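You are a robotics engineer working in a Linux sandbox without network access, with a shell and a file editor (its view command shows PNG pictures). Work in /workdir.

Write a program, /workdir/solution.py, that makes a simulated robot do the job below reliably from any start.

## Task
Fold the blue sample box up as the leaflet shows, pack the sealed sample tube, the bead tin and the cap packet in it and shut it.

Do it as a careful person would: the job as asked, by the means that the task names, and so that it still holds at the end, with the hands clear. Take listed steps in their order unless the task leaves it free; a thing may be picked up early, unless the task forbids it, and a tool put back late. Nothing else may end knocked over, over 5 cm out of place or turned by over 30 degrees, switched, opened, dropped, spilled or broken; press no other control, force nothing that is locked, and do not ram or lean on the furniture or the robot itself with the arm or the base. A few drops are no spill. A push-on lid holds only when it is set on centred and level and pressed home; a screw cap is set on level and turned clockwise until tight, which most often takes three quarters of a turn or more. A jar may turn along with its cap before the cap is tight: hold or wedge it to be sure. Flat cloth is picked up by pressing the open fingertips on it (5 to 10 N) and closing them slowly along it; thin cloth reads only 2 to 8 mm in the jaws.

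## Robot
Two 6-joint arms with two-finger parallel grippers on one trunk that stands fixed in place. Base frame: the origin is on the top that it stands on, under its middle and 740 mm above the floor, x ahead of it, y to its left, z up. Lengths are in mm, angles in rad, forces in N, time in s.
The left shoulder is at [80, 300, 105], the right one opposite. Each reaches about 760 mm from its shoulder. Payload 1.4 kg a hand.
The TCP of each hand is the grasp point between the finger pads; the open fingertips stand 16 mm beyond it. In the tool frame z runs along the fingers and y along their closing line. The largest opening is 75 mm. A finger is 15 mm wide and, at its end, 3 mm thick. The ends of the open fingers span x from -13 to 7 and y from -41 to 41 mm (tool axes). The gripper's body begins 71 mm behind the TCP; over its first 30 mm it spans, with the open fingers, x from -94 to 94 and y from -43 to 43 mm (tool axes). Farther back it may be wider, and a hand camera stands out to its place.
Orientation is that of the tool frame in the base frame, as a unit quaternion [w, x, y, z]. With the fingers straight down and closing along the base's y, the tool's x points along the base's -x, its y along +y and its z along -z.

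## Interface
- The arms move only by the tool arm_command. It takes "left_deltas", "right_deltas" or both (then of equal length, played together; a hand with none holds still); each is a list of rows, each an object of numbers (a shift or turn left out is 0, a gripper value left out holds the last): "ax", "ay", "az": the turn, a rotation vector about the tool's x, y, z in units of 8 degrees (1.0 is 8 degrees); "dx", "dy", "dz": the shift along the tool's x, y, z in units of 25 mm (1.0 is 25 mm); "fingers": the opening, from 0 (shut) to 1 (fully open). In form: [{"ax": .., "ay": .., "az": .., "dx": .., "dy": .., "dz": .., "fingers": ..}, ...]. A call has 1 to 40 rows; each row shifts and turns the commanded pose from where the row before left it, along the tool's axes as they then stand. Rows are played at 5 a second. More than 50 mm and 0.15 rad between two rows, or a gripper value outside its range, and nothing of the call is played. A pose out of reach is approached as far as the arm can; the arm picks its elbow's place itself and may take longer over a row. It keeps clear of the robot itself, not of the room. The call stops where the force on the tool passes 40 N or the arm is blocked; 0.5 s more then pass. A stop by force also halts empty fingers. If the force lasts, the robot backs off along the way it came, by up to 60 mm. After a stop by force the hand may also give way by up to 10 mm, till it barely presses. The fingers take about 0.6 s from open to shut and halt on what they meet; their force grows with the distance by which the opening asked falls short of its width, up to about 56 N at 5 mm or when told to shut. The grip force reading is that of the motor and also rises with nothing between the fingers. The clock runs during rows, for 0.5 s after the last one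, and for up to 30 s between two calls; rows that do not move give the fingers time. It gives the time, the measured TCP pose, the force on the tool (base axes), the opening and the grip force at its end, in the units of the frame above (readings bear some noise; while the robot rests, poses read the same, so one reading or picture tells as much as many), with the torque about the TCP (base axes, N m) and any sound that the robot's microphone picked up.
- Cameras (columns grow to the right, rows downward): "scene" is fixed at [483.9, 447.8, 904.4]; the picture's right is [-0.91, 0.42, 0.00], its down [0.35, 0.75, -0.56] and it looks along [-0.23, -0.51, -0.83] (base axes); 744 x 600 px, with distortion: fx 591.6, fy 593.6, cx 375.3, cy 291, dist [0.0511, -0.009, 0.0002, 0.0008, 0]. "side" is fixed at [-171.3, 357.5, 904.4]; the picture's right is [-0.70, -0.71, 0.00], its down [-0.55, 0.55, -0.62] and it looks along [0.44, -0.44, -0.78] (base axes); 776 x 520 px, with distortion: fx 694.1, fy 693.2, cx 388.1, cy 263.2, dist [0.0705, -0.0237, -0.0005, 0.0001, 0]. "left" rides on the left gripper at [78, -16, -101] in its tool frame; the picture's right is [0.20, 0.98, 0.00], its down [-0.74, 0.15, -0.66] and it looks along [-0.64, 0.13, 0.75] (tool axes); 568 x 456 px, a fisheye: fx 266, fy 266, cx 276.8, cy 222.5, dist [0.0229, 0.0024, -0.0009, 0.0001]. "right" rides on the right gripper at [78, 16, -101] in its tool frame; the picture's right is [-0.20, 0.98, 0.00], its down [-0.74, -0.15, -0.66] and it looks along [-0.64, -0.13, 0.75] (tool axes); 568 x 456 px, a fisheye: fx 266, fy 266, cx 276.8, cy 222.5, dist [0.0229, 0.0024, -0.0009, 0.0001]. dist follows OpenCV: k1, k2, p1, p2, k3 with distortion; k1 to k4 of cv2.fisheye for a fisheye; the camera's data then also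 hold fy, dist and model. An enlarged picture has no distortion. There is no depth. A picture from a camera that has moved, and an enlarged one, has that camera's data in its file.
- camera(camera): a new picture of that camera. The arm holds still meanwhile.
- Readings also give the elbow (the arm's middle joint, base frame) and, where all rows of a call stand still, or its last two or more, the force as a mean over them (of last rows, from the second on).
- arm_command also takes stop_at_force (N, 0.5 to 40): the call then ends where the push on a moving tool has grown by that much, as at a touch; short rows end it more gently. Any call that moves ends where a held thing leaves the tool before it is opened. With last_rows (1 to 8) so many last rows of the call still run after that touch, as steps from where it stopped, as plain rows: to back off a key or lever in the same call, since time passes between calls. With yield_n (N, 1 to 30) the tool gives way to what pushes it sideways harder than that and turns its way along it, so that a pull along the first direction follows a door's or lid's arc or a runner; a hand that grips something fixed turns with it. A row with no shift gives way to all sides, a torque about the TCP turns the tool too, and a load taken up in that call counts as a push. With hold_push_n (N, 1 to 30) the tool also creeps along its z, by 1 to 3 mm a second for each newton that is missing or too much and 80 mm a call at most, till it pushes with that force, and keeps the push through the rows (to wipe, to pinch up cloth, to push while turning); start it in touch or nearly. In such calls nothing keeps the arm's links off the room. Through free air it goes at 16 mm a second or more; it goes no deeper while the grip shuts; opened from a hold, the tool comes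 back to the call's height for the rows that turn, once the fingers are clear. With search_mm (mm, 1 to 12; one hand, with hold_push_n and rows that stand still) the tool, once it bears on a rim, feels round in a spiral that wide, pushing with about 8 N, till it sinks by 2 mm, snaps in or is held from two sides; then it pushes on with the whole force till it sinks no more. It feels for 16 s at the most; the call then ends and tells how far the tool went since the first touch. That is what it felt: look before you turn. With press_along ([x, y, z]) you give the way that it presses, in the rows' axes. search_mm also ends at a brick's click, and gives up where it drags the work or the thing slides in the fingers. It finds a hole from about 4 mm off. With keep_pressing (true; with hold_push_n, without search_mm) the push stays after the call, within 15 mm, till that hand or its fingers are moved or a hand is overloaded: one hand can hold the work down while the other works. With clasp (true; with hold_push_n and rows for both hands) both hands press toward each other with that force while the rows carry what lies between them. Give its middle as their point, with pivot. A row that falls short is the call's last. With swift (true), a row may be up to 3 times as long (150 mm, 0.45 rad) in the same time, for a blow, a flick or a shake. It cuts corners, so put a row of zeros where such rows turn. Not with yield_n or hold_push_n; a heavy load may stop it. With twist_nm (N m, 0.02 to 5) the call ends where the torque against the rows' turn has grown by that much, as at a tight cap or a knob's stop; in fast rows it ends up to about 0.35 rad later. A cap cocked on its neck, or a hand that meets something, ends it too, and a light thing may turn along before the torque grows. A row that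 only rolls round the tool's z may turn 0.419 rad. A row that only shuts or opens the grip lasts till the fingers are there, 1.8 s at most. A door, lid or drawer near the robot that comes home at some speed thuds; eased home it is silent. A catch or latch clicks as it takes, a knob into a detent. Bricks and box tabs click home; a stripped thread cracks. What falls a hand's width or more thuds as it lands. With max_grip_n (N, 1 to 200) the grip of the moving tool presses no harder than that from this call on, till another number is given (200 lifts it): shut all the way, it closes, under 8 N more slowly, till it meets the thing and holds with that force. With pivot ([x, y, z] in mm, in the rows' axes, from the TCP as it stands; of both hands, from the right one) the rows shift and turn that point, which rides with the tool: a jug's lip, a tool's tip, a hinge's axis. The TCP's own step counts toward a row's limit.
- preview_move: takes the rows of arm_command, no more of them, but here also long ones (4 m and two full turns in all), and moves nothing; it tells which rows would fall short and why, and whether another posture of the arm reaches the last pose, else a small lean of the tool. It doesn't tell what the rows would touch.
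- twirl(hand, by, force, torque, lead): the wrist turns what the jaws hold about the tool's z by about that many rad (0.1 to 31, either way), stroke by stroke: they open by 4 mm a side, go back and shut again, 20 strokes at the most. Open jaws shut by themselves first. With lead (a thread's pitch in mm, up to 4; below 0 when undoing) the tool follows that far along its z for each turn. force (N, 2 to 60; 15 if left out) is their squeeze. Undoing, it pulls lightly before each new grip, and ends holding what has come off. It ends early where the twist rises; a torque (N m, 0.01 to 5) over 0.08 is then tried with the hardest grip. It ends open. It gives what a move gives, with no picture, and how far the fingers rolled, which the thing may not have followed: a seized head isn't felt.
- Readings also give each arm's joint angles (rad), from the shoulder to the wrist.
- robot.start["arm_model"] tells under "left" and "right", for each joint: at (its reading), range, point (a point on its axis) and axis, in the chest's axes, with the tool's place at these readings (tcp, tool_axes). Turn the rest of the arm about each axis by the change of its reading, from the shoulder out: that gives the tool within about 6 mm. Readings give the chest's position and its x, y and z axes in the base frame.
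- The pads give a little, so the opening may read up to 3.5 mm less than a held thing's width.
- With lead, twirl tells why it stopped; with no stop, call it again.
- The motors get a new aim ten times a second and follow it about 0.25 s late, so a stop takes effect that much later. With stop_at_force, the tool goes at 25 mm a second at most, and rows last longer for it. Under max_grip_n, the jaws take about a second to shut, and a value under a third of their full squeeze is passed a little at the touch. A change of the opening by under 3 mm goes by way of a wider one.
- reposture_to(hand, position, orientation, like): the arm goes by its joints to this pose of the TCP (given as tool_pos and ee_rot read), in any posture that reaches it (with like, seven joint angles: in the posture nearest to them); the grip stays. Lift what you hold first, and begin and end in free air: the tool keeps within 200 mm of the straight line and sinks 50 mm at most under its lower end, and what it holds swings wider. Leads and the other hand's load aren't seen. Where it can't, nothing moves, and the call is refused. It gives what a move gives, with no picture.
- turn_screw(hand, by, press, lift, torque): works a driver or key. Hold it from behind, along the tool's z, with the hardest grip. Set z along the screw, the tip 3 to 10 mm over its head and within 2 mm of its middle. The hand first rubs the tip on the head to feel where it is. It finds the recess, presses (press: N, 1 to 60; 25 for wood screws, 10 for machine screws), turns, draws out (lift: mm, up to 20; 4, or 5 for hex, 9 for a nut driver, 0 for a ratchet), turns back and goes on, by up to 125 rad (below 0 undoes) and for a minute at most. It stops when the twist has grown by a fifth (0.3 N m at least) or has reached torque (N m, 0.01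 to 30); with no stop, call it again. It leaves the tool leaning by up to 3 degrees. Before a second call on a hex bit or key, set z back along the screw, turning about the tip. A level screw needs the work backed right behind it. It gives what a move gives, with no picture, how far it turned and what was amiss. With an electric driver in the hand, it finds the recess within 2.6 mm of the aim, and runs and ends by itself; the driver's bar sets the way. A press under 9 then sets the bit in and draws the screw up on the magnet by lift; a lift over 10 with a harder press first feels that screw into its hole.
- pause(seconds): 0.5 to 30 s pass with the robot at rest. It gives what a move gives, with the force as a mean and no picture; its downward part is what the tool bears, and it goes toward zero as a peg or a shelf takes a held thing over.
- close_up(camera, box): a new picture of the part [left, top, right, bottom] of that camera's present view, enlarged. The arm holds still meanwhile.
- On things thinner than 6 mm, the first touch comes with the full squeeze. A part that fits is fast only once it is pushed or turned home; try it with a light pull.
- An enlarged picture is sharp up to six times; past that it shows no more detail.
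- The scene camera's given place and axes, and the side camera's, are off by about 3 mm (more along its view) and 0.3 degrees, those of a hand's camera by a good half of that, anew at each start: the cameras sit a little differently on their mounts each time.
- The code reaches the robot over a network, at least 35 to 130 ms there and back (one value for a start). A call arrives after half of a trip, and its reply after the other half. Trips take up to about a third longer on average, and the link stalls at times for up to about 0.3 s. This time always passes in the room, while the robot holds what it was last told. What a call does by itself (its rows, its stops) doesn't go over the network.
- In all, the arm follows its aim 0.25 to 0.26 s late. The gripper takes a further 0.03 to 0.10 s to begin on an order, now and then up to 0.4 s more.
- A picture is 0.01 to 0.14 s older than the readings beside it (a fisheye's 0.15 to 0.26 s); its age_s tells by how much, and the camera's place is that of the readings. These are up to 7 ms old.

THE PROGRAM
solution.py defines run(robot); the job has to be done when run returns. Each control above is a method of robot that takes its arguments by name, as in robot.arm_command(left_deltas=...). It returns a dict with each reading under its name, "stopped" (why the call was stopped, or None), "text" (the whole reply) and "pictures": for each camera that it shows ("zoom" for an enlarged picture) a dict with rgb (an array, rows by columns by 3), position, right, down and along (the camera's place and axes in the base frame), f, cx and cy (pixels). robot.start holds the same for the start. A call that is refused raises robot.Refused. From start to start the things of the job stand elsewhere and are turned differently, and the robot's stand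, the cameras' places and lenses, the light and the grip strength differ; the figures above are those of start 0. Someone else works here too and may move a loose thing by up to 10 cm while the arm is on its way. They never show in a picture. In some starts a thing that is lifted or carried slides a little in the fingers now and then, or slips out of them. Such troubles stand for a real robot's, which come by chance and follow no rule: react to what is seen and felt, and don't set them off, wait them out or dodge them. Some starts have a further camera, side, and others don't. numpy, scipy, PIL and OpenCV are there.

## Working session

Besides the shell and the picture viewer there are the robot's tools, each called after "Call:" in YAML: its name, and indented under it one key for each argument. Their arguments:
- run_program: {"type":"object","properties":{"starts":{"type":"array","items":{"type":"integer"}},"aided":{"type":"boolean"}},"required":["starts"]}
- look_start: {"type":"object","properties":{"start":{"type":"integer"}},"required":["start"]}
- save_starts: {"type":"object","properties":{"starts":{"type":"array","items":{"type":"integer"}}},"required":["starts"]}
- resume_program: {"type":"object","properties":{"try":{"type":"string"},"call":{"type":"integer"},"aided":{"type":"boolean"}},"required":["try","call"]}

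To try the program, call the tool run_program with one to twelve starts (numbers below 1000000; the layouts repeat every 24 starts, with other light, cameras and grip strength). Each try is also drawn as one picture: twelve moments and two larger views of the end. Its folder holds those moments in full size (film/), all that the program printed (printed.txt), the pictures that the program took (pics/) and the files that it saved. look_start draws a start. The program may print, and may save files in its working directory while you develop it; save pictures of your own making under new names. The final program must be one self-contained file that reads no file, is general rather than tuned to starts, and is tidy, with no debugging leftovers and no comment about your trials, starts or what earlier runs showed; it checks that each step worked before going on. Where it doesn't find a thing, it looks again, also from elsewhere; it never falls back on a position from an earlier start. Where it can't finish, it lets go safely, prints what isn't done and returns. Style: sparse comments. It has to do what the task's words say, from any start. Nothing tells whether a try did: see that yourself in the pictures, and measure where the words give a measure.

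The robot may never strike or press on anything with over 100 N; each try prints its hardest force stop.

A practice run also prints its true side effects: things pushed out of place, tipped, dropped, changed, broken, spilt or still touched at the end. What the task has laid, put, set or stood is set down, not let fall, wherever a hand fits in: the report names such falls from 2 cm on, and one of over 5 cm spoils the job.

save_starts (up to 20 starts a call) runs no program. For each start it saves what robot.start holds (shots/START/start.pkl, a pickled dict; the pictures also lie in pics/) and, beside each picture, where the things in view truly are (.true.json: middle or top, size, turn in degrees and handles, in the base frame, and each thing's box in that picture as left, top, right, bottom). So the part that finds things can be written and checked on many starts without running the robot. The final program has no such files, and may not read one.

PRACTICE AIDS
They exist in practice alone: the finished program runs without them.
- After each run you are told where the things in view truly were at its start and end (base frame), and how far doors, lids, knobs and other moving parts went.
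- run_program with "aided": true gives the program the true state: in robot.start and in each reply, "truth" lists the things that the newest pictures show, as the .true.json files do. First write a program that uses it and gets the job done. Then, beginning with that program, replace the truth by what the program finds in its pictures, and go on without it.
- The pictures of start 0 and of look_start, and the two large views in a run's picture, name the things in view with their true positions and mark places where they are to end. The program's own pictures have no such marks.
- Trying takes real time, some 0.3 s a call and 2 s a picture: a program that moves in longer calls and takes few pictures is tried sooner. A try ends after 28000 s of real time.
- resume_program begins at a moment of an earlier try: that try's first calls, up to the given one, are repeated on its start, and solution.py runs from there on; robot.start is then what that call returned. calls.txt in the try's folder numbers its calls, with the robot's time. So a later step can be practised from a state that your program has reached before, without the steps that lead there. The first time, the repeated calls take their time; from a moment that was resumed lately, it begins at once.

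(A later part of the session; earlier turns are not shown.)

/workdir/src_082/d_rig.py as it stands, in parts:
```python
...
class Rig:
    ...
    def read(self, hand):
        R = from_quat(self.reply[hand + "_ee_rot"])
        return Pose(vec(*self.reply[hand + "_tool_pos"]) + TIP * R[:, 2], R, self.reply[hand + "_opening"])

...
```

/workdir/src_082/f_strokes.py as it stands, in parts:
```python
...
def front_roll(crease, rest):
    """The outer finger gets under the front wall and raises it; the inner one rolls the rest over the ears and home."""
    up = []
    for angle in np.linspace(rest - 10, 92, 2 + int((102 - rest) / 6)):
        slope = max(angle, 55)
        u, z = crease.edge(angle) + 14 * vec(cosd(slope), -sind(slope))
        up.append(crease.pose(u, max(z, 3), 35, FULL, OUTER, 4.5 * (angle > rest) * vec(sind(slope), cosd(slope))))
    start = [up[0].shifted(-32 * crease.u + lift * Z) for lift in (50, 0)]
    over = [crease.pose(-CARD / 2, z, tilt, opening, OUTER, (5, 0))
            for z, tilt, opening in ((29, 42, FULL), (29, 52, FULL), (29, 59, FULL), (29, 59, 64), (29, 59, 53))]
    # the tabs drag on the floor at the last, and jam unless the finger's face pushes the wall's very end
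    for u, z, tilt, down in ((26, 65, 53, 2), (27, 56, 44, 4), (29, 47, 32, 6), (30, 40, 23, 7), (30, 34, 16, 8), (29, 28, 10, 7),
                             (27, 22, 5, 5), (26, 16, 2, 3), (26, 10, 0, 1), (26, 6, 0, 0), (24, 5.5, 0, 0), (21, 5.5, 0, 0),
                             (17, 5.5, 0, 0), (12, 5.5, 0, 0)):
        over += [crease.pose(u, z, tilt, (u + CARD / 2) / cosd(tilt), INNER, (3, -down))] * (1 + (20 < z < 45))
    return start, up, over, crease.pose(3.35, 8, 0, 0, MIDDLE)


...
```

```bash
cd /workdir && sed -i 's/up.append(crease.pose(u, max(z, 3), 35/up.append(crease.pose(u, max(z, 5.5), 35/' src/f_strokes.py && for d in runs/0[78]*; do [ -f $d/out.txt ] && grep -q "SAVED survey" $d/out.txt && { grep -q "seen.*si" $d/out.txt || echo "no side: $d"; }; done; cat src/[a-z]_*.py > tmp/final.py; python3 - <<'E'
import re,ast
s=open('/workdir/tmp/final.py').read(); t=ast.parse(s)
names=set()
for n in ast.walk(t):
    if isinstance(n,(ast.FunctionDef,ast.ClassDef)): names.add(n.name)
    if isinstance(n,ast.Name) and isinstance(n.ctx,ast.Store): names.add(n.id)
    if isinstance(n,ast.alias): names.add(n.asname or n.name)
    if isinstance(n,ast.Attribute) and isinstance(n.ctx,ast.Store): names.add(n.attr)
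print([n for n in sorted(names) if len(re.findall(r'\b%s\b'%re.escape(n),s))<2])
for f in ast.walk(t):
    if isinstance(f,ast.FunctionDef):
        loads={n.id for n in ast.walk(f) if isinstance(n,ast.Name) and isinstance(n.ctx,ast.Load)}
        un=[a.arg for a in f.args.args if a.arg not in loads and a.arg!='self']+[n.id for n in ast.walk(f) if isinstance(n,ast.Name) and isinstance(n.ctx,ast.Store) and n.id not in loads and n.id!='_']
        if un: print(f.name,un)
print(max(map(len,s.split('\n'))), len(s.split('\n')))
E
sed -n 30,215p src/a_kin.py
```

```text
['__getitem__', 'run']
station ['k']
141 1925
    return np.array(v, float)


def unit(v):
    return v / np.linalg.norm(v, axis=-1, keepdims=True)


def exp(w):
    return cv2.Rodrigues(np.asarray(w, float))[0]


def log(R):
    return Rotation.from_matrix(R).as_rotvec()


def turn(axis, degrees):
    return exp(axis * np.radians(degrees))


def from_quat(q):
    return Rotation.from_quat([q[1], q[2], q[3], q[0]]).as_matrix()


def wrap(degrees):
    return (degrees + 180) % 360 - 180


def sind(a):
    return np.sin(np.radians(a))


def cosd(a):
    return np.cos(np.radians(a))


# ---------------------------------------------------------------- the arms

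SIGN = {"left": 1, "right": -1}
FOOT = {hand: vec(60, 300 * s, 105) for hand, s in SIGN.items()}
KEEP_OUT = [(vec(73, 0, -109), 93), (vec(-31, 0, -75), 131), (vec(-28, 0, -251), 91)]
UPPER, FORE, BEND, WRIST = 264.0, 252.23, 0.2402, 74.0
WRIST_TO_TIP = vec(44.0, 0, 182.3)
TIP = 16.0
JOINT_LOW = vec(-2.583, -1.536, 0.035, -1.536, -1.536, -2.059)
JOINT_HIGH = vec(2.583, 2.059, 3.054, 1.536, 1.536, 2.059)
SAG = vec(0, 0.08, 0.05, 0.65, 0.5, 0)
GIVE = (1 / vec(220, 240, 240, 19, 16, 9) + np.radians(SAG)) / 1000
FULL = 75.0


class Pose(NamedTuple):
    """Place and axes of the fingertips, their opening, and the force and moment that they exert."""
    p: np.ndarray
    R: np.ndarray
    opening: float
    load: np.ndarray = np.zeros(6)

    def shifted(self, by):
        return self._replace(p=self.p + by)

    def opened(self, opening):
        return self._replace(opening=opening)

    def placed(self, R, t):
        return Pose(R @ self.p + t, R @ self.R, self.opening, np.r_[R @ self.load[:3], R @ self.load[3:]])

    def pushing(self, force, at=None):
        return self._replace(load=np.r_[force, np.cross((self.p if at is None else at) - self.p, force)])


def chain(hand, q):
    """Joint points, joint axes, and the place and axes of the fingertips."""
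    yaw = exp(Z * q[0])
    pitch = q[1:4].sum()
    points = [FOOT[hand], FOOT[hand] + 20 * yaw[:, 0]]
    for length, a in ((UPPER, q[1]), (FORE, q[1] + q[2] - BEND), (WRIST, pitch)):
        points.append(points[-1] + length * (yaw @ vec(np.sin(a), 0, np.cos(a))))
    wrist = yaw @ exp(Y * pitch)
    R = wrist @ exp(X * q[4]) @ exp(Z * q[5])
    axes = [Z, yaw[:, 1], yaw[:, 1], yaw[:, 1], wrist[:, 0], R[:, 2]]
    return np.array(points + points[-1:]), np.array(axes), points[-1] + R @ WRIST_TO_TIP, R


def joints_for(hand, p, R):
    """Joint angles for fingertip poses, and how far they are inside their limits."""
    w = p - R @ WRIST_TO_TIP - FOOT[hand]
    yaw = np.arctan2(w[..., 1], w[..., 0])
    c, s = np.cos(yaw)[..., None], np.sin(yaw)[..., None]
    ahead, across = c * R[..., 0, :] + s * R[..., 1, :], c * R[..., 1, :] - s * R[..., 0, :]
    pitch = np.arctan2(ahead[..., 2], R[..., 2, 2]) % (2 * np.pi)
    x, z = np.hypot(w[..., 0], w[..., 1]) - 20 - WRIST * np.sin(pitch), w[..., 2] - WRIST * np.cos(pitch)
    stretch = (x * x + z * z - UPPER ** 2 - FORE ** 2) / (2 * UPPER * FORE)
    elbow = np.arccos(np.clip(stretch, -1, 1))
    lift = np.arctan2(x, z) - np.arctan2(FORE * np.sin(elbow), UPPER + FORE * np.cos(elbow))
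    q = np.stack([yaw, lift, elbow + BEND, pitch - lift - elbow - BEND,
                  -np.arcsin(np.clip(across[..., 2], -1, 1)), np.arctan2(across[..., 0], across[..., 1])], -1)
    return q, np.minimum(np.minimum(q - JOINT_LOW, JOINT_HIGH - q).min(-1), 2 * (1 - stretch))


def ease(hand, p, R):
    """How comfortably fingertip poses are reached: inside the joints' limits, clear of the arm's foot and the mast."""
    q, margin = joints_for(hand, p, R)
    margin = np.minimum(margin, 1.35 + SIGN[hand] * q[..., 0])
    for middle, radius in KEEP_OUT:
        at = p + R @ middle
        x, y, z = np.moveaxis(at - FOOT[hand], -1, 0)
        nearest = np.minimum(np.sqrt(x * x + y * y + np.maximum(z, 0) ** 2) - 20, np.hypot(at[..., 0], at[..., 1]) - 25)
        margin = np.minimum(margin, (nearest - radius) / 200)
    return margin


def feasible(hand, pose):
    """The same place without a load, the axes turned as far as the joints' limits demand."""
    R = pose.R
    for _ in range(4):
        R = chain(hand, np.clip(joints_for(hand, pose.p, R)[0], JOINT_LOW + 0.08, JOINT_HIGH - 0.08))[3]
    return Pose(pose.p, R, pose.opening)


def leaning(hand, pose):
    """The pose to command so that the soft joints exert the pose's load."""
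    if not pose.load.any():
        return pose
    q = joints_for(hand, pose.p, pose.R)[0]
    points, axes, tip, _ = chain(hand, q)
    torque = (axes * (np.cross(tip - points, pose.load[:3]) + pose.load[3:])).sum(1)
    return Pose(*chain(hand, q + torque * GIVE)[2:], pose.opening)


def weight_torques(hand, q):
    points, axes, _, R = chain(hand, q)
    masses = ((1.47, points[1:3].mean(0), 2), (0.98, points[2:4].mean(0), 3),
              (0.87, points[4], 5), (0.6, points[4] + R @ vec(10, 0, 70), 6))
    torque = np.zeros(6)
    for kg, at, count in masses:
        d, a = at - points[:count], axes[:count]
        torque[:count] += 0.00981 * kg * (d[:, 0] * a[:, 1] - d[:, 1] * a[:, 0])
    return torque


class Solid:
    """A convex body, given by its corners."""

    def __init__(self, corners):
        hull = ConvexHull(corners)
        self.corners = np.asarray(corners, float)[hull.vertices]
        self.planes = np.unique(hull.equations.round(5), axis=0)

    def hides(self, eye, points, margin=0.0):
        a = self.planes[:, :3] @ eye + self.planes[:, 3] - margin
        b = points @ self.planes[:, :3].T + self.planes[:, 3] - margin
        t = a / np.where(np.abs(a - b) < 1e-9, 1e-9, a - b)
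        enter = np.where((a > 0) & (b <= 0), t, 0).max(1)
        leave = np.where((a <= 0) & (b > 0), t, 1).min(1)
        return (enter < leave) & ~((a > 0) & (b > 0)).any(1)

    def distance(self, points):
        return (points @ self.planes[:, :3].T + self.planes[:, 3]).max(1)


def block(x, y, z):
    return Solid([(a, b, c) for a in x for b in y for c in z])


def finger_slab(side, *levels):
    return Solid([(x, side * y, z) for z, back, thick in levels for x in (back, 6) for y in (0, thick)])


FINGER = {s: [finger_slab(s, (0, -5, 2), (-26, -30, 7.5)), finger_slab(s, (-26, -30, 7.5), (-50, -55, 19)),
              finger_slab(s, (-50, -55, 19), (-66, -94, 27), (-80, -94, 27))] for s in (1, -1)}
PALM = [block((-94, 6), (-47, 47), (-103, -80)), block((-94, -14), (-30, 30), (-210, -103))]
LENS = {h: block((62, 94), (-16 * s - 16, -16 * s + 16), (-133, -101)) for h, s in SIGN.items()}
UNDERSIDE = np.array([(x, y, max(x, -66)) for x in (0, -30, -60, -94) for y in (-40, 0, 40)] + [(78, 0, -101)], float)


def gripper_points(pose):
    """Points on the fingers, the palm and the camera."""
    points = [(x, s * (pose.opening / 2 + y), -h) for s in (1, -1) for h in range(0, 67, 6)
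              for x in np.linspace(-5 - h, 6, 2 + h // 9) for y in (0, np.interp(h, (0, 26, 50, 66), (2, 7.5, 19, 27)))]
    points += [(x, y, -h) for x in (-94, -60, -25, 6) for y in (-47, 0, 47) for h in (80, 103)]
    return np.array(points + [(94, -32, -101), (94, 32, -101)]) @ pose.R.T + pose.p


def gripper_parts(hand, p, R, opening):
    parts = [(solid, p + R[:, 1] * s * opening / 2, R) for s in (1, -1) for solid in FINGER[s]]
    return parts + [(solid, p, R) for solid in PALM + [LENS[hand]]]
```

```bash
cd /workdir && sed -n 1,87p src/b_box.py | grep -nE '#|"""'; sed -n 100,165p src/b_box.py; cat src/c_belief.py
```

```text
3:# ---------------------------------------------------------------- the box
4:# Box frame: origin under the middle of the floor panel, y toward the lid. Panels are drawn flat.
57:    """Points along the card's cut edges: panel number, flat place and outward direction."""
78:    """For each panel the rotation and shift that take its flat drawing to the room."""
        d = t * (1 + sum(k * t ** (2 * i + 2) for i, k in enumerate(pic["dist"]))) / r
        u, v = d * x, d * y
    else:
        z = np.maximum(z, 1.0)
        u, v = x / z, y / z
        if pic.get("model") == "radial":
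            k1, k2, p1, p2, k3 = pic["dist"]
            r2 = np.minimum(u * u + v * v, 1.5)
            g = 1 + k1 * r2 + k2 * r2 ** 2 + k3 * r2 ** 3
            u, v = u * g + 2 * p1 * u * v + p2 * (r2 + 2 * u * u), v * g + p1 * (r2 + 2 * v * v) + 2 * p2 * u * v
    return np.stack([pic["f"] * u + pic["cx"], pic.get("fy", pic["f"]) * v + pic["cy"]], -1)


def given_pose(pic):
    U, _, V = np.linalg.svd(np.stack([pic["right"], pic["down"], pic["along"]], 1))
    return np.asarray(pic["position"], float), U @ V


def blueness(rgb):
    im = rgb.astype(np.float32)
    return im[..., 2] - im[..., 0]


def sample(image, uv, outside=np.nan):
    return map_coordinates(image, [uv[..., 1], uv[..., 0]], order=1, cval=outside)


def table_grid(x, y, z, step):
    gx, gy = np.meshgrid(np.arange(*x, step), np.arange(*y, step))
    return np.stack([gx, gy, np.full(gx.shape, float(z))], -1)


def seen_from_above(pic, eye, axes, grid):
    uv = project(pic, eye, axes, grid).astype(np.float32)
    return cv2.remap(pic["rgb"], uv[..., 0], uv[..., 1], cv2.INTER_LINEAR)


def card_and_wood(rgb):
    r, g, b = np.moveaxis(rgb.astype(np.float32), -1, 0)
    tint = (b - r) / (b + r + 20)
    return (tint > 0.14) & (b > 1.08 * g), (tint < -0.08) & (r > g)


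def greenness(rgb):
    r, g, b = np.moveaxis(rgb.astype(np.float32), -1, 0)
    return (g > 1.12 * r + 3) & (g > 1.04 * b + 2)


def find_box(views, folds, around, span, turns):
    """The place near a given one where the box's outline best covers what is blue, in views of (picture, eye, axes)."""
    step, half = 4.0, 80
    grid = table_grid(*[c + vec(-1, 1) * (span + half * step) for c in around[:2]], CARD, step)
    fields = [card - 1.5 * wood for card, wood in (card_and_wood(seen_from_above(*view, grid)) for view in views)]
    best = (-np.inf,)
    for yaw in turns:
        frames, total = panel_frames((*around[:2], yaw), folds), 0
        for (_, eye, _), field in zip(views, fields):
            shape = np.zeros((2 * half + 1, 2 * half + 1), np.float32)
            for name, (R, t) in frames.items():
                p = OUTLINES[name] @ R.T + t
                shadow = (eye + (p - eye) * (eye[2] - CARD) / np.maximum(eye[2] - p[:, 2:], 40))[:, :2]
                cv2.fillPoly(shape, [np.round(((shadow - around[:2]) / step + half) * 16).astype(np.int32)], 1, shift=4)
            total = total + cv2.matchTemplate(np.float32(field), shape / shape.sum(), cv2.TM_CCORR)
        _, score, _, at = cv2.minMaxLoc(total)
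        best = max(best, (score, *grid[at[1] + half, at[0] + half, :2], yaw))
    return vec(*best[1:])


# ---------------------------------------------------------------- what the robot believes

MOUNT_AT = {"left": vec(77.69, -16.12, -100.89 - TIP), "right": vec(77.61, 16.09, -100.18 - TIP)}
MOUNT_AXES = {h: given_pose({"position": 0, "right": vec(0.2027 * s, 0.9793, 0), "down": vec(-0.7384, 0.1527 * s, -0.6568),
                             "along": vec(-0.6432, 0.1332 * s, 0.754)})[1] for h, s in SIGN.items()}
PLAY = 0.13


class Belief:
    """One Kalman filter over the errors of arms and cameras, the box's place and its fold angles.

    Angles are in degrees. The measurements are the card's cut edges in any picture.
    """

    def __init__(self):
        self.at, spread = {}, []
        blocks = [("place", [30, 30, 6]), ("folds", [0.05] * len(HINGES))]
        for h in SIGN:
            blocks += [((h, "zero"), [1.5, 1.2, 1.2, 3, 3, 4]), ((h, "play"), [PLAY] * 6), ((h, "foot"), [7, 7, 5]),
                       ((h, "mount"), [2, 2, 2, 0.25, 0.25, 0.25]), ((h, "sag"), [1e-3, 0.06, 0.1, 0.3, 0.3, 1e-3])]
        blocks += [(c, [5, 5, 5, 0.4, 0.4, 0.4]) for c in ("scene", "side")]
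        for key, values in blocks:
            self.at[key] = slice(len(spread), len(spread) + len(values))
            spread += values
        self.x, self.P = np.zeros(len(spread)), np.diag(np.square(spread))

    def __getitem__(self, key):
        if key in HINGES:
            return self.x[self.at["folds"].start + HINGES.index(key)]
        return self.x[self.at[key]]

    def indices(self, key):
        if key in HINGES:
            return np.array([self.at["folds"].start + HINGES.index(key)])
        return np.arange(len(self.x))[self.at[key]]

    def assume(self, key, value, spread):
        i = self.indices(key)
        self.x[i], self.P[i], self.P[:, i] = value, 0, 0
        self.P[i, i] = np.square(spread)

    def loosen(self, key, spread):
        i = self.indices(key)
        self.P[i, i] += np.square(spread)

    def joint_error(self, hand, q):
        sag = (SAG + self[hand, "sag"]) * weight_torques(hand, q)
        return np.radians(self[hand, "zero"] + self[hand, "play"] + sag)

    def true_chain(self, hand, p, R):
        q = joints_for(hand, p, R)[0]
        points, axes, p, R = chain(hand, q + self.joint_error(hand, q))
        return points + self[hand, "foot"], axes, p + self[hand, "foot"], R

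    def reading_for(self, hand, p, R):
        q = joints_for(hand, p - self[hand, "foot"], R)[0]
        q = q - self.joint_error(hand, q - self.joint_error(hand, q))
        return chain(hand, q)[2:]

    def frames(self):
        return panel_frames(self["place"], self["folds"])

    def camera(self, pic):
        """The camera's true place and axes, and how each error moves it: (state index, point, turn, shift)."""
        name, none = pic["camera"], np.zeros(3)
        eye, axes = given_pose(pic)
        if name not in SIGN:
            e, i = self[name], self.indices(name)
            eye = eye + e[:3]
            motions = [(i[k], eye, none, d) for k, d in enumerate(np.eye(3))]
            motions += [(i[3 + k], eye, np.radians(d), none) for k, d in enumerate(np.eye(3))]
            return eye, exp(np.radians(e[3:])) @ axes, motions
        R = axes @ MOUNT_AXES[name].T
        p, R, motions = self.arm(name, eye - R @ MOUNT_AT[name], R)
        e, i = self[name, "mount"], self.indices((name, "mount"))
        eye = p + R @ (MOUNT_AT[name] + e[:3])
        motions += [(i[k], eye, none, R[:, k]) for k in range(3)]
        motions += [(i[3 + k], eye, np.radians(R[:, k]), none) for k in range(3)]
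        return eye, R @ exp(np.radians(e[3:])) @ MOUNT_AXES[name], motions

    def arm(self, hand, p, R):
        """The true pose for a reading, and how each error moves it."""
        torque = weight_torques(hand, joints_for(hand, p, R)[0])
        points, axes, p, R = self.true_chain(hand, p, R)
        motions = [(j, p, np.zeros(3), d) for j, d in zip(self.indices((hand, "foot")), np.eye(3))]
        for key, gain in (("zero", np.ones(6)), ("play", np.ones(6)), ("sag", torque)):
            motions += [(j, points[k], np.radians(axes[k]) * gain[k], np.zeros(3))
                        for k, j in enumerate(self.indices((hand, key)))]
        return p, R, motions

    def view(self, pic):
        return (pic, *self.camera(pic)[:2])

    def robot_hides(self, pic, eye, points):
        hidden = np.zeros(len(points), bool)
        rays = points - eye
        for hand, (p, R, opening, _) in pic["grippers"].items():
            joints, _, p, R = self.true_chain(hand, p, R)
            own = hand == pic["camera"]
            for solid, at, axes in gripper_parts(hand, p, R, opening)[:-1 if own else None]:
                hidden |= solid.hides((eye - at) @ axes, (points - at) @ axes, 2.5 if own else 4)
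            beads = np.linspace([joints[0] - 80 * Z, *joints[1:4]], joints[1:5], 7).reshape(-1, 3) - eye
            t = np.clip(rays @ beads.T / (rays * rays).sum(1)[:, None], 0, 1)
            hidden |= (np.linalg.norm(t[..., None] * rays[:, None] - beads, axis=2) < 42).any(1)
        return hidden

    def edges(self, frames, eye, chosen):
        """Where the chosen edge points lie on the face that the camera sees, with outward and lengthwise directions."""
        R = np.array([frames[n][0] for n in NAMES])[EDGE_PANEL[chosen]]
        t = np.array([frames[n][1] for n in NAMES])[EDGE_PANEL[chosen]]
        middle = np.einsum("nij,nj->ni", R, EDGE_POINT[chosen]) + t
        out = np.einsum("nij,nj->ni", R, EDGE_OUT[chosen])
        facing = (unit(eye - middle) * R[:, :, 2]).sum(1)
        points = middle + R[:, :, 2] * (np.sign(facing) * CARD / 2)[:, None]
        return points, out, np.cross(R[:, :, 2], out), np.abs(facing)

    def visible_edges(self, pic, frames, eye, axes, chosen):
        points, out, along, facing = self.edges(frames, eye, chosen)
        uv = project(pic, eye, axes, points)
        height, width = pic["rgb"].shape[:2]
        good = (facing > 0.17) & (uv > 4).all(1) & (uv < [width - 5, height - 5]).all(1)
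        if pic.get("model") == "fisheye":
            good &= np.linalg.norm(uv - [pic["cx"], pic["cy"]], axis=1) < 1.09 * pic["f"]
        probes = points - 1.2 * out
        probes += unit(eye - probes) * 1.0
        for name in NAMES:
            R, t = frames[name]
            good[good] = ~SLABS[name].hides((eye - t) @ R, (probes[good] - t) @ R)
        chosen, points, out, along, uv = chosen[good], points[good], out[good], along[good], uv[good]
        beyond = points + 3 * out
        beyond += 300 * unit(beyond - eye)
        on_card = np.zeros(len(chosen), bool)
        for k, name in enumerate(NAMES):
            R, t = frames[name]
            on_card |= SLABS[name].hides((eye - t) @ R, (beyond - t) @ R) & (EDGE_PANEL[chosen] != k)
        on_card &= points[:, 2] > 5
        tangent = unit(project(pic, eye, axes, points + along) - uv)
        normal = np.stack([-tangent[:, 1], tangent[:, 0]], 1)
        normal *= np.sign(((project(pic, eye, axes, points + out) - uv) * normal).sum(1))[:, None]
        return chosen, points, uv, normal, on_card

    def jacobian(self, pic, frames, eye, axes, motions, points, uv, normal, panels):
        g = np.stack([((project(pic, eye, axes, points + 0.1 * d) - uv) * normal).sum(1) * 10 for d in np.eye(3)], 1)
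        moment = np.cross(points, g)
        J = np.zeros((len(points), len(self.x)))
        for i, at, w, v in motions:
            J[:, i] = -(moment @ w + g @ (v - np.cross(w, at)))
        i = self.indices("place")
        J[:, i[:2]] = g[:, :2]
        J[:, i[2]] = np.radians(moment[:, 2] - g @ np.cross(Z, frames["floor"][1]))
        for k, (name, i) in enumerate(zip(HINGES, self.indices("folds"))):
            R, t = frames[name]
            w, at = np.radians(R @ PANELS[name][2]), R @ vec(*PANELS[name][1], CARD / 2) + t
            J[:, i] = (moment @ w - g @ np.cross(w, at)) * CARRIES[panels, k]
        return J

    @staticmethod
    def prepare(pic):
        if "blue" not in pic:
            blue = cv2.GaussianBlur(blueness(pic["rgb"]), (0, 0), 0.8)
            card = card_and_wood(pic["rgb"])[0]
            pic["blue"] = blue / max(25.0, float(np.median(blue[card])) if card.sum() > 200 else 70.0)
        return pic["blue"]

    def strongest_edges(self, pic, uv, normal, on_card, reach):
        """How far off the nearest clear edge lies; before other card a shaded panel may be the darker one."""
        offsets = np.arange(-reach - 1.5, reach + 1.6, 0.5)
        profile = np.nan_to_num(sample(self.prepare(pic), uv[:, None] + normal[:, None] * offsets[None, :, None]), nan=-9)
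        inside, outside = profile[:, :-4], profile[:, 4:]
        drop = np.maximum(inside - outside, 0.7 * on_card[:, None] * (outside - inside)) * (inside > 0.15) * (outside > -9)
        offsets, rows = offsets[2:-2], np.arange(len(uv))
        k = (np.minimum(drop, 0.5 + 0.1 * drop) * (1 - 0.3 * np.abs(offsets) / reach)).argmax(1)
        for _ in range(3):
            k = k.clip(1, len(offsets) - 2)
            k = k + np.stack([drop[rows, k - 1], drop[rows, k], drop[rows, k + 1]]).argmax(0) - 1
        k = k.clip(1, len(offsets) - 2)
        a, b, c = drop[rows, k - 1], drop[rows, k], drop[rows, k + 1]
        return offsets[k] + 0.5 * np.clip(0.5 * (a - c) / np.minimum(a - 2 * b + c, -1e-6), -1, 1), b > 0.18

    def fit(self, pics, mean, unsure):
        """Moves the state onto the edges. Returns its covariance, and which of the points in view matched."""
        prior = np.linalg.inv(self.P + 1e-9 * np.eye(len(self.x)))
        everything = np.flatnonzero(~moved_by(unsure)[EDGE_PANEL])
        free = [everything[~self.robot_hides(pic, eye, self.edges(self.frames(), eye, everything)[0])]
                for pic, eye, _ in map(self.view, pics)]
        for stage in range(12):
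            frames, found, widest = self.frames(), [], 0
            for pic, candidates in zip(pics, free):
                eye, axes, motions = self.camera(pic)
                chosen, points, uv, normal, on_card = self.visible_edges(pic, frames, eye, axes, candidates)
                if len(chosen) < 8:
                    found.append((np.zeros((0, len(self.x))), np.zeros(0), np.zeros(0, bool), 1))
                    continue
                J = self.jacobian(pic, frames, eye, axes, motions, points, uv, normal, EDGE_PANEL[chosen])
                doubt = np.percentile(np.sqrt(((J @ self.P) * J).sum(1)), 90)
                reach = max(min(2 * doubt, 40) * 0.62 ** stage, 2.5)
                widest = max(widest, reach)
                found.append((J, *self.strongest_edges(pic, uv, normal, on_card, reach), max(0.5, reach / 6)))
            step, start = np.zeros(len(self.x)), self.x - mean
            for inner in range(5):
                gain, pull = np.zeros_like(prior), np.zeros(len(self.x))
                for J, miss, good, scale in found:
                    scale = scale * (3 if inner == 0 else 1)
                    w = good / (1 + ((miss - J @ step) / scale) ** 2) / (2.5 * scale) ** 2
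                    gain += J.T @ (J * w[:, None])
                    pull += J.T @ (miss * w)
                step = np.linalg.solve(prior + gain, pull - prior @ start)
            self.x = self.x + step
            if widest <= 2.5 and max(np.abs(J @ step).max(initial=0) for J, *_ in found) < 0.6:
                break
        return np.linalg.inv(prior + gain), np.concatenate([good & (np.abs(miss - J @ step) < 1.2) for J, miss, good, _ in found])

    def update(self, pics, tries=1, unsure=()):
        """Learns from the pictures, leaving out what unsure hinges carry. Returns the share of edge points that matched."""
        mean, best = self.x.copy(), None
        root = np.linalg.cholesky(self.P + 1e-9 * np.eye(len(mean)))
        random = np.random.default_rng(0)
        for attempt in range(tries):
            self.x = mean + (root @ random.normal(size=len(mean)) if attempt else 0)
            P, matched = self.fit(pics, mean, unsure)
            if best is None or matched.sum() > best[0].sum():
                best = matched, self.x, P
            if matched.sum() > 0.7 * len(matched) > 40:
                break
        matched, x, P = best
        trusted = matched.sum() > max(25, 0.35 * len(matched))
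        self.x, self.P = (x, (P + P.T) / 2) if trusted else (mean, self.P)
        return matched.mean() if trusted else 0.0

    def votes(self, pic):
        """At half size: above zero where the picture shows card, below where it shows the table."""
        if "votes" not in pic:
            card, wood = card_and_wood(pic["rgb"][::2, ::2])
            pic["votes"] = np.float32(1.1 * card - 0.1 - 0.9 * (wood | greenness(pic["rgb"][::2, ::2])))
        return pic["votes"]

    def drawn(self, view, frames, which):
        mask = np.zeros(self.votes(view[0]).shape, np.uint8)
        for name in np.array(NAMES)[which]:
            uv = project(*view, OUTLINES[name] @ frames[name][0].T + frames[name][1]).clip(-2000, 2000)
            cv2.fillPoly(mask, [np.round(uv * 8).astype(np.int32)], 1, shift=4)
        return mask > 0

    def bare(self, pics, unsure):
        """The share of the box, as it is believed to lie, through which the table shows."""
        votes = np.concatenate([self.votes(pic)[self.drawn(self.view(pic), self.frames(), ~moved_by(unsure))] for pic in pics])
        return ((votes < -0.5).sum() + 10) / ((np.abs(votes) > 0.5).sum() + 10)

    def scan(self, pics, spans):
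        """The angles at which the card's edges and outline fit the pictures best; spans give least, likely and most."""
        moving, frames, views = moved_by(spans), self.frames(), list(map(self.view, pics))
        carried = np.flatnonzero(moving[EDGE_PANEL])
        weights = [self.votes(pic) * ~self.drawn((pic, eye, axes), frames, ~moving)
                   * (np.linalg.norm(eye - frames["floor"][1]) / pic["f"]) ** 2 / 17 for pic, eye, axes in views]

        def merit(angles):
            folds = self["folds"].copy()
            folds[[HINGES.index(name) for name in spans]] = angles
            frames = panel_frames(self["place"], folds)
            total = -0.3 * sum(min(abs(a - span[1]), 16) for a, span in zip(angles, spans.values()))
            for (pic, eye, axes), weight in zip(views, weights):
                total += weight[self.drawn((pic, eye, axes), frames, moving)].sum()
                free = carried[~self.robot_hides(pic, eye, self.edges(frames, eye, carried)[0])]
                chosen, _, *found = self.visible_edges(pic, frames, eye, axes, free)
                if len(chosen):
                    miss, good = self.strongest_edges(pic, *found, 3.5)
                    total += (good * (1 - (miss / 4.5) ** 2) - 0.2).sum()
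            return total

        step = 2.0 if len(spans) == 1 else 6.0
        best = max(product(*[np.arange(high, low - step, -step) for low, _, high in spans.values()]), key=merit)
        return max(product(*[np.minimum(a + vec(-1, 0, 1) * step / 2, span[2]) for a, span in zip(best, spans.values())]), key=merit)
```

```bash
cd /workdir && ls && wc -l src/*.py && cat src/z_run.py && grep -n "k, best" src/*.py
```

```text
__pycache__
b.sh
build.sh
dev.py
ed.py
exp
k.sh
kin.py
lib0.py
o.sh
pics
q.sh
runs
s.sh
shots
solution.py
src
src_080
src_081
src_082
start0
tmp
tools.py
  215 src/a_kin.py
  165 src/b_box.py
  274 src/c_belief.py
  186 src/d_rig.py
   52 src/e_site.py
   91 src/e_things.py
  221 src/f_strokes.py
  514 src/g_fold.py
  191 src/h_pack.py
   15 src/z_run.py
 1924 total


def run(robot):
    job = Job(robot)
    steps = {"finding the blank": job.survey, "raising the sides": job.raise_sides, "turning the ears in": job.turn_ears,
             "bending the rim": job.curl_front, "locking the front wall": job.roll_front, "raising the wings": job.raise_wings,
             "raising the flap": job.raise_flap, "raising the back wall": job.raise_back, "packing": job.pack,
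             "shutting the lid": job.shut}
    for done, step in enumerate(steps.values()):
        try:
            job.persist(step)
        except Trouble as trouble:
            print(f"Stopped because {trouble}. Not done: {', '.join(list(steps)[done:])}.")
            break
    job.stand_clear()
src/g_fold.py:195:            k, best = np.unravel_index(totals.argmin(), totals.shape)
```

```bash
cd /workdir && sed -n 190,200p src/g_fold.py && cat src/[a-z]_*.py > solution.py && python -m py_compile solution.py && wc solution.py && grep -n "truth\|open(\|import " solution.py
```

```text
            costs[0] -= 2.5
            chosen = np.union1d([0], np.argsort(costs)[:700])
            margins = np.array([self.reach(places[chosen], plan) for plan in plans.values()])
            trespass = np.array([self.site.trespass(places[chosen], sum(map(list, plan.values()), [])) for plan in plans.values()])
            totals = costs[chosen] + trespass / 3 + 60 * np.maximum(0.07 - margins, 0) - 5 * np.minimum(margins, 0.25) + rank[:, None] / 2
            k, best = np.unravel_index(totals.argmin(), totals.shape)
            if chosen[best] == 0:
                break
            (self.drag if flat else self.carry)(places[chosen[best]])
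        here = self.belief["place"][None]
        margins = np.array([self.reach(here, plan)[0] for plan in plans.values()])
 1924 12542 98738 solution.py
2:import re
3:from contextlib import suppress
4:from itertools import product
5:from typing import NamedTuple
7:import cv2
8:import numpy as np
9:from scipy.ndimage import map_coordinates
10:from scipy.spatial import ConvexHull, cKDTree
11:from scipy.spatial.transform import Rotation
```

```bash
cd /workdir && sed -i '195s/k, best = /_, best = /' src/g_fold.py && cat src/[a-z]_*.py > solution.py && python -m py_compile solution.py && cp -r src src_083 && cp solution.py tmp/solution_083.py
```

```text
(no output)
```

Call:
run_program:
  starts: [103,104,105,106,107,108,110,111,116,120,123,124]

```text
start 103: the program ran to its end; ended at 840 s after 443 calls; force stops 3, the hardest at 40 N; side effects: none; picture: runs/083_start103/film.png
truly, at the start (base frame, mm): blue sample box middle [245.0, -133.0, 2.0], turned 150.0 degrees; sealed sample tube middle [253.0, 155.0, 21.0], turned -88.0 degrees; blue sample box inside top [244.0, -135.0, 3.0], turned 150.0 degrees; bead tin middle [156.0, 193.0, 18.0], turned -88.0 degrees; cap packet middle [159.0, 109.0, 18.0], turned -84.0 degrees; blue sample box left back ear middle [288.0, -263.0, 2.0], turned to 0.0 degrees (shut 90.0, open 0.0); blue sample box left side middle [334.0, -185.0, 2.0], turned to 0.0 degrees (shut 90.0, open 0.0); blue sample box left lid wing middle [235.0, -335.0, 2.0], turned to 0.0 degrees (shut 90.0, open 0.0); blue sample box left front ear middle [381.0, -105.0, 2.0], turned to -0.0 degrees (shut 90.0, open 0.0); blue sample box back wall middle [199.0, -211.0, 2.0], turned to -0.0 degrees (shut 90.0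, open 0.0); sample board middle [203.0, 153.0, 7.0], turned -88.0 degrees; blue sample box lid middle [156.0, -285.0, 2.0], turned to 0.0 degrees (shut 90.0, open 0.0); green wiping cloth middle [242.0, -518.0, 19.0], its own corners [[267.0, -587.0, 1.0], [330.0, -507.0, 19.0], [292.0, -480.0, 19.0], [179.0, -600.0, 1.0]], 28% lying open; blue sample box front wall middle [291.0, -55.0, 2.0], turned to -0.0 degrees (shut 90.0, open 0.0); blue sample box wall top middle [303.0, -33.0, 2.0], turned to -0.0 degrees (shut 90.0, open 0.0); blue sample box lid flap middle [115.0, -355.0, 2.0], turned to 0.0 degrees (shut 90.0, open 0.0)
truly, at the end (base frame, mm): blue sample box middle [304.0, -102.0, 2.0], turned 176.0 degrees; blue sample box inside top [304.0, -104.0, 3.0], turned 176.0 degrees; green wiping cloth middle [242.0, -518.0, 19.0], its own corners [[267.0, -587.0, 1.0], [330.0, -507.0, 19.0], [292.0, -480.0, 19.0], [179.0, -600.0, 1.0]], 28% lying open; blue sample box back wall middle [299.0, -172.0, 23.0], turned to 87.2 degrees (shut 90.0, open 0.0); blue sample box left back ear middle [356.0, -172.0, 23.0], turned to 89.6 degrees (shut 90.0, open 0.0); sample board middle [203.0, 153.0, 7.0], turned -88.0 degrees; blue sample box lid middle [304.0, -109.0, 42.0], turned to 94.7 degrees (shut 90.0, open 0.0); yellow wiping cloth middle [8.0, -514.0, 16.0], its own corners [[98.0, -496.0, 12.0], [63.0, -422.0, 1.0], [-35.0, -432.0, 2.0], [-19.0, -614.0, 1.0]], 36% lying open; short black tube middle [111.0, 680.0, 63.0], turned 90.0 degrees; blue sample box left lid wing middle [379.0, -113.0, 26.0], turned to 96.1 degrees (shut 90.0, open 0.0); blue sample box left side middle [386.0, -108.0, 23.0], turned to 89.5 degrees (shut 90.0, open 0.0); blue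 sample box right lid wing middle [227.0, -101.0, 26.0], turned to 89.3 degrees (shut 90.0, open 0.0); blue sample box right side middle [223.0, -96.0, 23.0], turned to 89.5 degrees (shut 90.0, open 0.0); short silver tube middle [53.0, 680.0, 63.0], turned 90.0 degrees; blue sample box lid flap middle [308.0, -44.0, 23.0], turned to 84.7 degrees (shut 90.0, open 0.0); blue sample box wall top middle [309.0, -36.0, 45.0], turned to 85.7 degrees (shut 90.0, open 0.0)
truly, parts that move: blue sample box left back ear turns from 90 (shut) to 0 (open) degrees: 0 at the start, -19.6 to 160.4 on the way, 89.6 at the end; blue sample box left side turns from 90 (shut) to 0 (open) degrees: 0 at the start, 0 to 143.1 on the way, 89.5 at the end; blue sample box left lid wing turns from 90 (shut) to 0 (open) degrees: 0 at the start, -0.2 to 166.1 on the way, 96.1 at the end; blue sample box left front ear turns from 90 (shut) to 0 (open) degrees: -0 at the start, -19.7 to 152 on the way, 89.5 at the end; blue sample box back wall turns from 90 (shut) to 0 (open) degrees: -0 at the start, -0.3 to 90.7 on the way, 87.2 at the end; blue sample box lid turns from 90 (shut) to 0 (open) degrees: 0 at the start, -0.2 to 94.7 on the way, 94.7 at the end; blue sample box front wall turns from 90 (shut) to 0 (open) degrees: -0 at the start, -0.2 to 93.3 on the way, 89.3 at the end; blue sample box wall top turns from 90 (shut) to 0 (open) degrees: -0 at the start, -0 to 125.8 on the way, 85.7 at the end

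start 104: the program ran to its end; ended at 959 s after 503 calls; force stops 1, the hardest at 40 N; side effects: none; picture: runs/083_start104/film.png
truly, at the start (base frame, mm): blue sample box middle [228.0, -235.0, 2.0], turned 122.0 degrees; sealed sample tube middle [235.0, 33.0, 21.0], turned -150.0 degrees; blue sample box inside top [226.0, -236.0, 3.0], turned 122.0 degrees; bead tin middle [225.0, 135.0, 18.0], turned -150.0 degrees; cap packet middle [152.0, 94.0, 18.0], turned -146.0 degrees; blue sample box left front ear middle [361.0, -273.0, 2.0], turned to -0.0 degrees (shut 90.0, open 0.0); blue sample box left side middle [283.0, -322.0, 2.0], turned to 0.0 degrees (shut 90.0, open 0.0); blue sample box wall top middle [326.0, -173.0, 2.0], turned to -0.0 degrees (shut 90.0, open 0.0); blue sample box front wall middle [304.0, -187.0, 2.0], turned to -0.0 degrees (shut 90.0, open 0.0); blue sample box inner wall middle [346.0, -160.0, 2.0], turned to -0.0 degrees (shut 90.0, open 0.0); blue sample box left back ear middle [206.0, -370.0, 2.0], turned to 0.0 degrees (shut 90.0, open 0.0); blue sample box back wall middle [151.0, -283.0, 2.0], turned to -0.0 degrees (shut 90.0, open 0.0); blue sample box right front ear middle [251.0, -98.0, 2.0], turned to -0.0 degrees (shut 90.0, open 0.0); blue sample box right side middle [173.0, -148.0, 2.0], turned to 0.0 degrees (shut 90.0, open 0.0); sample board middle [211.0, 76.0, 7.0], turned -150.0 degrees; blue sample box left lid wing middle [126.0, -409.0, 2.0], turned to 0.0 degrees (shut 90.0, open 0.0)
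truly, at the end (base frame, mm): blue sample box middle [334.0, -163.0, 2.0], turned 164.0 degrees; sealed sample tube middle [328.0, -182.0, 16.0], turned 163.0 degrees; blue sample box inside top [333.0, -164.0, 3.0], turned 164.0 degrees; bead tin middle [371.0, -151.0, 13.0], turned 163.0 degrees; cap packet middle [310.0, -129.0, 13.0], turned -106.0 degrees; blue sample box back wall middle [314.0, -230.0, 23.0], turned to 87.3 degrees (shut 90.0, open 0.0); blue sample box left back ear middle [370.0, -242.0, 23.0], turned to 89.7 degrees (shut 90.0, open 0.0); blue sample box right back ear middle [260.0, -210.0, 23.0], turned to 89.7 degrees (shut 90.0, open 0.0); blue sample box lid middle [332.0, -169.0, 42.0], turned to 94.6 degrees (shut 90.0, open 0.0); short black tube middle [61.0, 530.0, 63.0], turned 90.0 degrees; blue sample box left lid wing middle [404.0, -188.0, 26.0], turned to 98.5 degrees (shut 90.0, open 0.0); blue sample box left side middle [412.0, -185.0, 23.0], turned to 89.5 degrees (shut 90.0, open 0.0); blue sample box right lid wing middle [260.0, -146.0, 26.0], turned to 94.6 degrees (shut 90.0, open 0.0); green wiping cloth middle [192.0, -668.0, 19.0], its own corners [[217.0, -737.0, 1.0], [280.0, -657.0, 19.0], [242.0, -630.0, 19.0], [129.0, -750.0, 1.0]], 28% lying open; blue sample box right side middle [255.0, -140.0, 23.0], turned to 89.5 degrees (shut 90.0, open 0.0); short silver tube middle [3.0, 530.0, 63.0], turned 90.0 degrees
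truly, parts that move: blue sample box left front ear turns from 90 (shut) to 0 (open) degrees: -0 at the start, -26.6 to 143.5 on the way, 89.5 at the end; blue sample box left side turns from 90 (shut) to 0 (open) degrees: 0 at the start, 0 to 145.8 on the way, 89.5 at the end; blue sample box wall top turns from 90 (shut) to 0 (open) degrees: -0 at the start, -0 to 115.9 on the way, 81.9 at the end; blue sample box front wall turns from 90 (shut) to 0 (open) degrees: -0 at the start, -0.2 to 91.9 on the way, 89.4 at the end; blue sample box inner wall turns from 90 (shut) to 0 (open) degrees: -0 at the start, -1.3 to 100.2 on the way, 97.1 at the end; blue sample box left back ear turns from 90 (shut) to 0 (open) degrees: 0 at the start, -26.5 to 154.8 on the way, 89.7 at the end; blue sample box back wall turns from 90 (shut) to 0 (open) degrees: -0 at the start, -0.4 to 90.7 on the way, 87.3 at the end; blue sample box right front ear turns from 90 (shut) to 0 (open) degrees: -0 at the start, -39.1 to 147.5 on the way, 89.5 at the end

start 105: the program ran to its end; ended at 894 s after 490 calls; force stops 1, the hardest at 40 N; side effects: none; picture: runs/083_start105/film.png
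truly, at the start (base frame, mm): blue sample box middle [269.0, -196.0, 2.0], turned -176.0 degrees; sealed sample tube middle [282.0, 241.0, 21.0], turned -37.0 degrees; blue sample box inside top [269.0, -197.0, 3.0], turned -176.0 degrees; bead tin middle [191.0, 189.0, 18.0], turned -37.0 degrees; cap packet middle [258.0, 139.0, 18.0], turned -33.0 degrees; blue sample box left back ear middle [377.0, -279.0, 2.0], turned to 0.0 degrees (shut 90.0, open 0.0); blue sample box left lid wing middle [374.0, -368.0, 2.0], turned to 0.0 degrees (shut 90.0, open 0.0); blue sample box left side middle [372.0, -189.0, 2.0], turned to 0.0 degrees (shut 90.0, open 0.0); blue sample box back wall middle [275.0, -286.0, 2.0], turned to -0.0 degrees (shut 90.0, open 0.0); blue sample box lid middle [281.0, -372.0, 2.0], turned to 0.0 degrees (shut 90.0, open 0.0); sample board middle [251.0, 200.0, 7.0], turned -37.0 degrees; blue sample box lid flap middle [286.0, -452.0, 2.0], turned to 0.0 degrees (shut 90.0, open 0.0); blue sample box left front ear middle [365.0, -96.0, 2.0], turned to -0.0 degrees (shut 90.0, open 0.0); blue sample box right lid wing middle [188.0, -380.0, 2.0], turned to 0.0 degrees (shut 90.0, open 0.0); blue sample box right back ear middle [172.0, -292.0, 2.0], turned to 0.0 degrees (shut 90.0, open 0.0); blue sample box front wall middle [263.0, -105.0, 2.0], turned to -0.0 degrees (shut 90.0, open 0.0)
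truly, at the end (base frame, mm): blue sample box middle [315.0, -110.0, 2.0], turned 177.0 degrees; sealed sample tube middle [316.0, -145.0, 16.0], turned 177.0 degrees; blue sample box inside top [315.0, -112.0, 3.0], turned 177.0 degrees; bead tin middle [348.0, -85.0, 13.0], turned -159.0 degrees; cap packet middle [285.0, -86.0, 13.0], turned -93.0 degrees; green wiping cloth middle [242.0, -618.0, 19.0], its own corners [[267.0, -687.0, 1.0], [330.0, -607.0, 19.0], [292.0, -580.0, 19.0], [179.0, -700.0, 1.0]], 28% lying open; short black tube middle [111.0, 580.0, 63.0], turned 90.0 degrees; sample board middle [251.0, 200.0, 7.0], turned -37.0 degrees; blue sample box back wall middle [312.0, -180.0, 23.0], turned to 87.3 degrees (shut 90.0, open 0.0); blue sample box right back ear middle [255.0, -173.0, 23.0], turned to 89.5 degrees (shut 90.0, open 0.0); blue sample box left back ear middle [370.0, -179.0, 23.0], turned to 89.5 degrees (shut 90.0, open 0.0); short silver tube middle [53.0, 580.0, 63.0], turned 90.0 degrees; blue sample box lid middle [315.0, -117.0, 42.0], turned to 95.1 degrees (shut 90.0, open 0.0); blue sample box right lid wing middle [239.0, -112.0, 26.0], turned to 93.8 degrees (shut 90.0, open 0.0); blue sample box left lid wing middle [392.0, -119.0, 26.0], turned to 90.6 degrees (shut 90.0, open 0.0); short black tube middle [-5.0, 580.0, 63.0], turned 90.0 degrees
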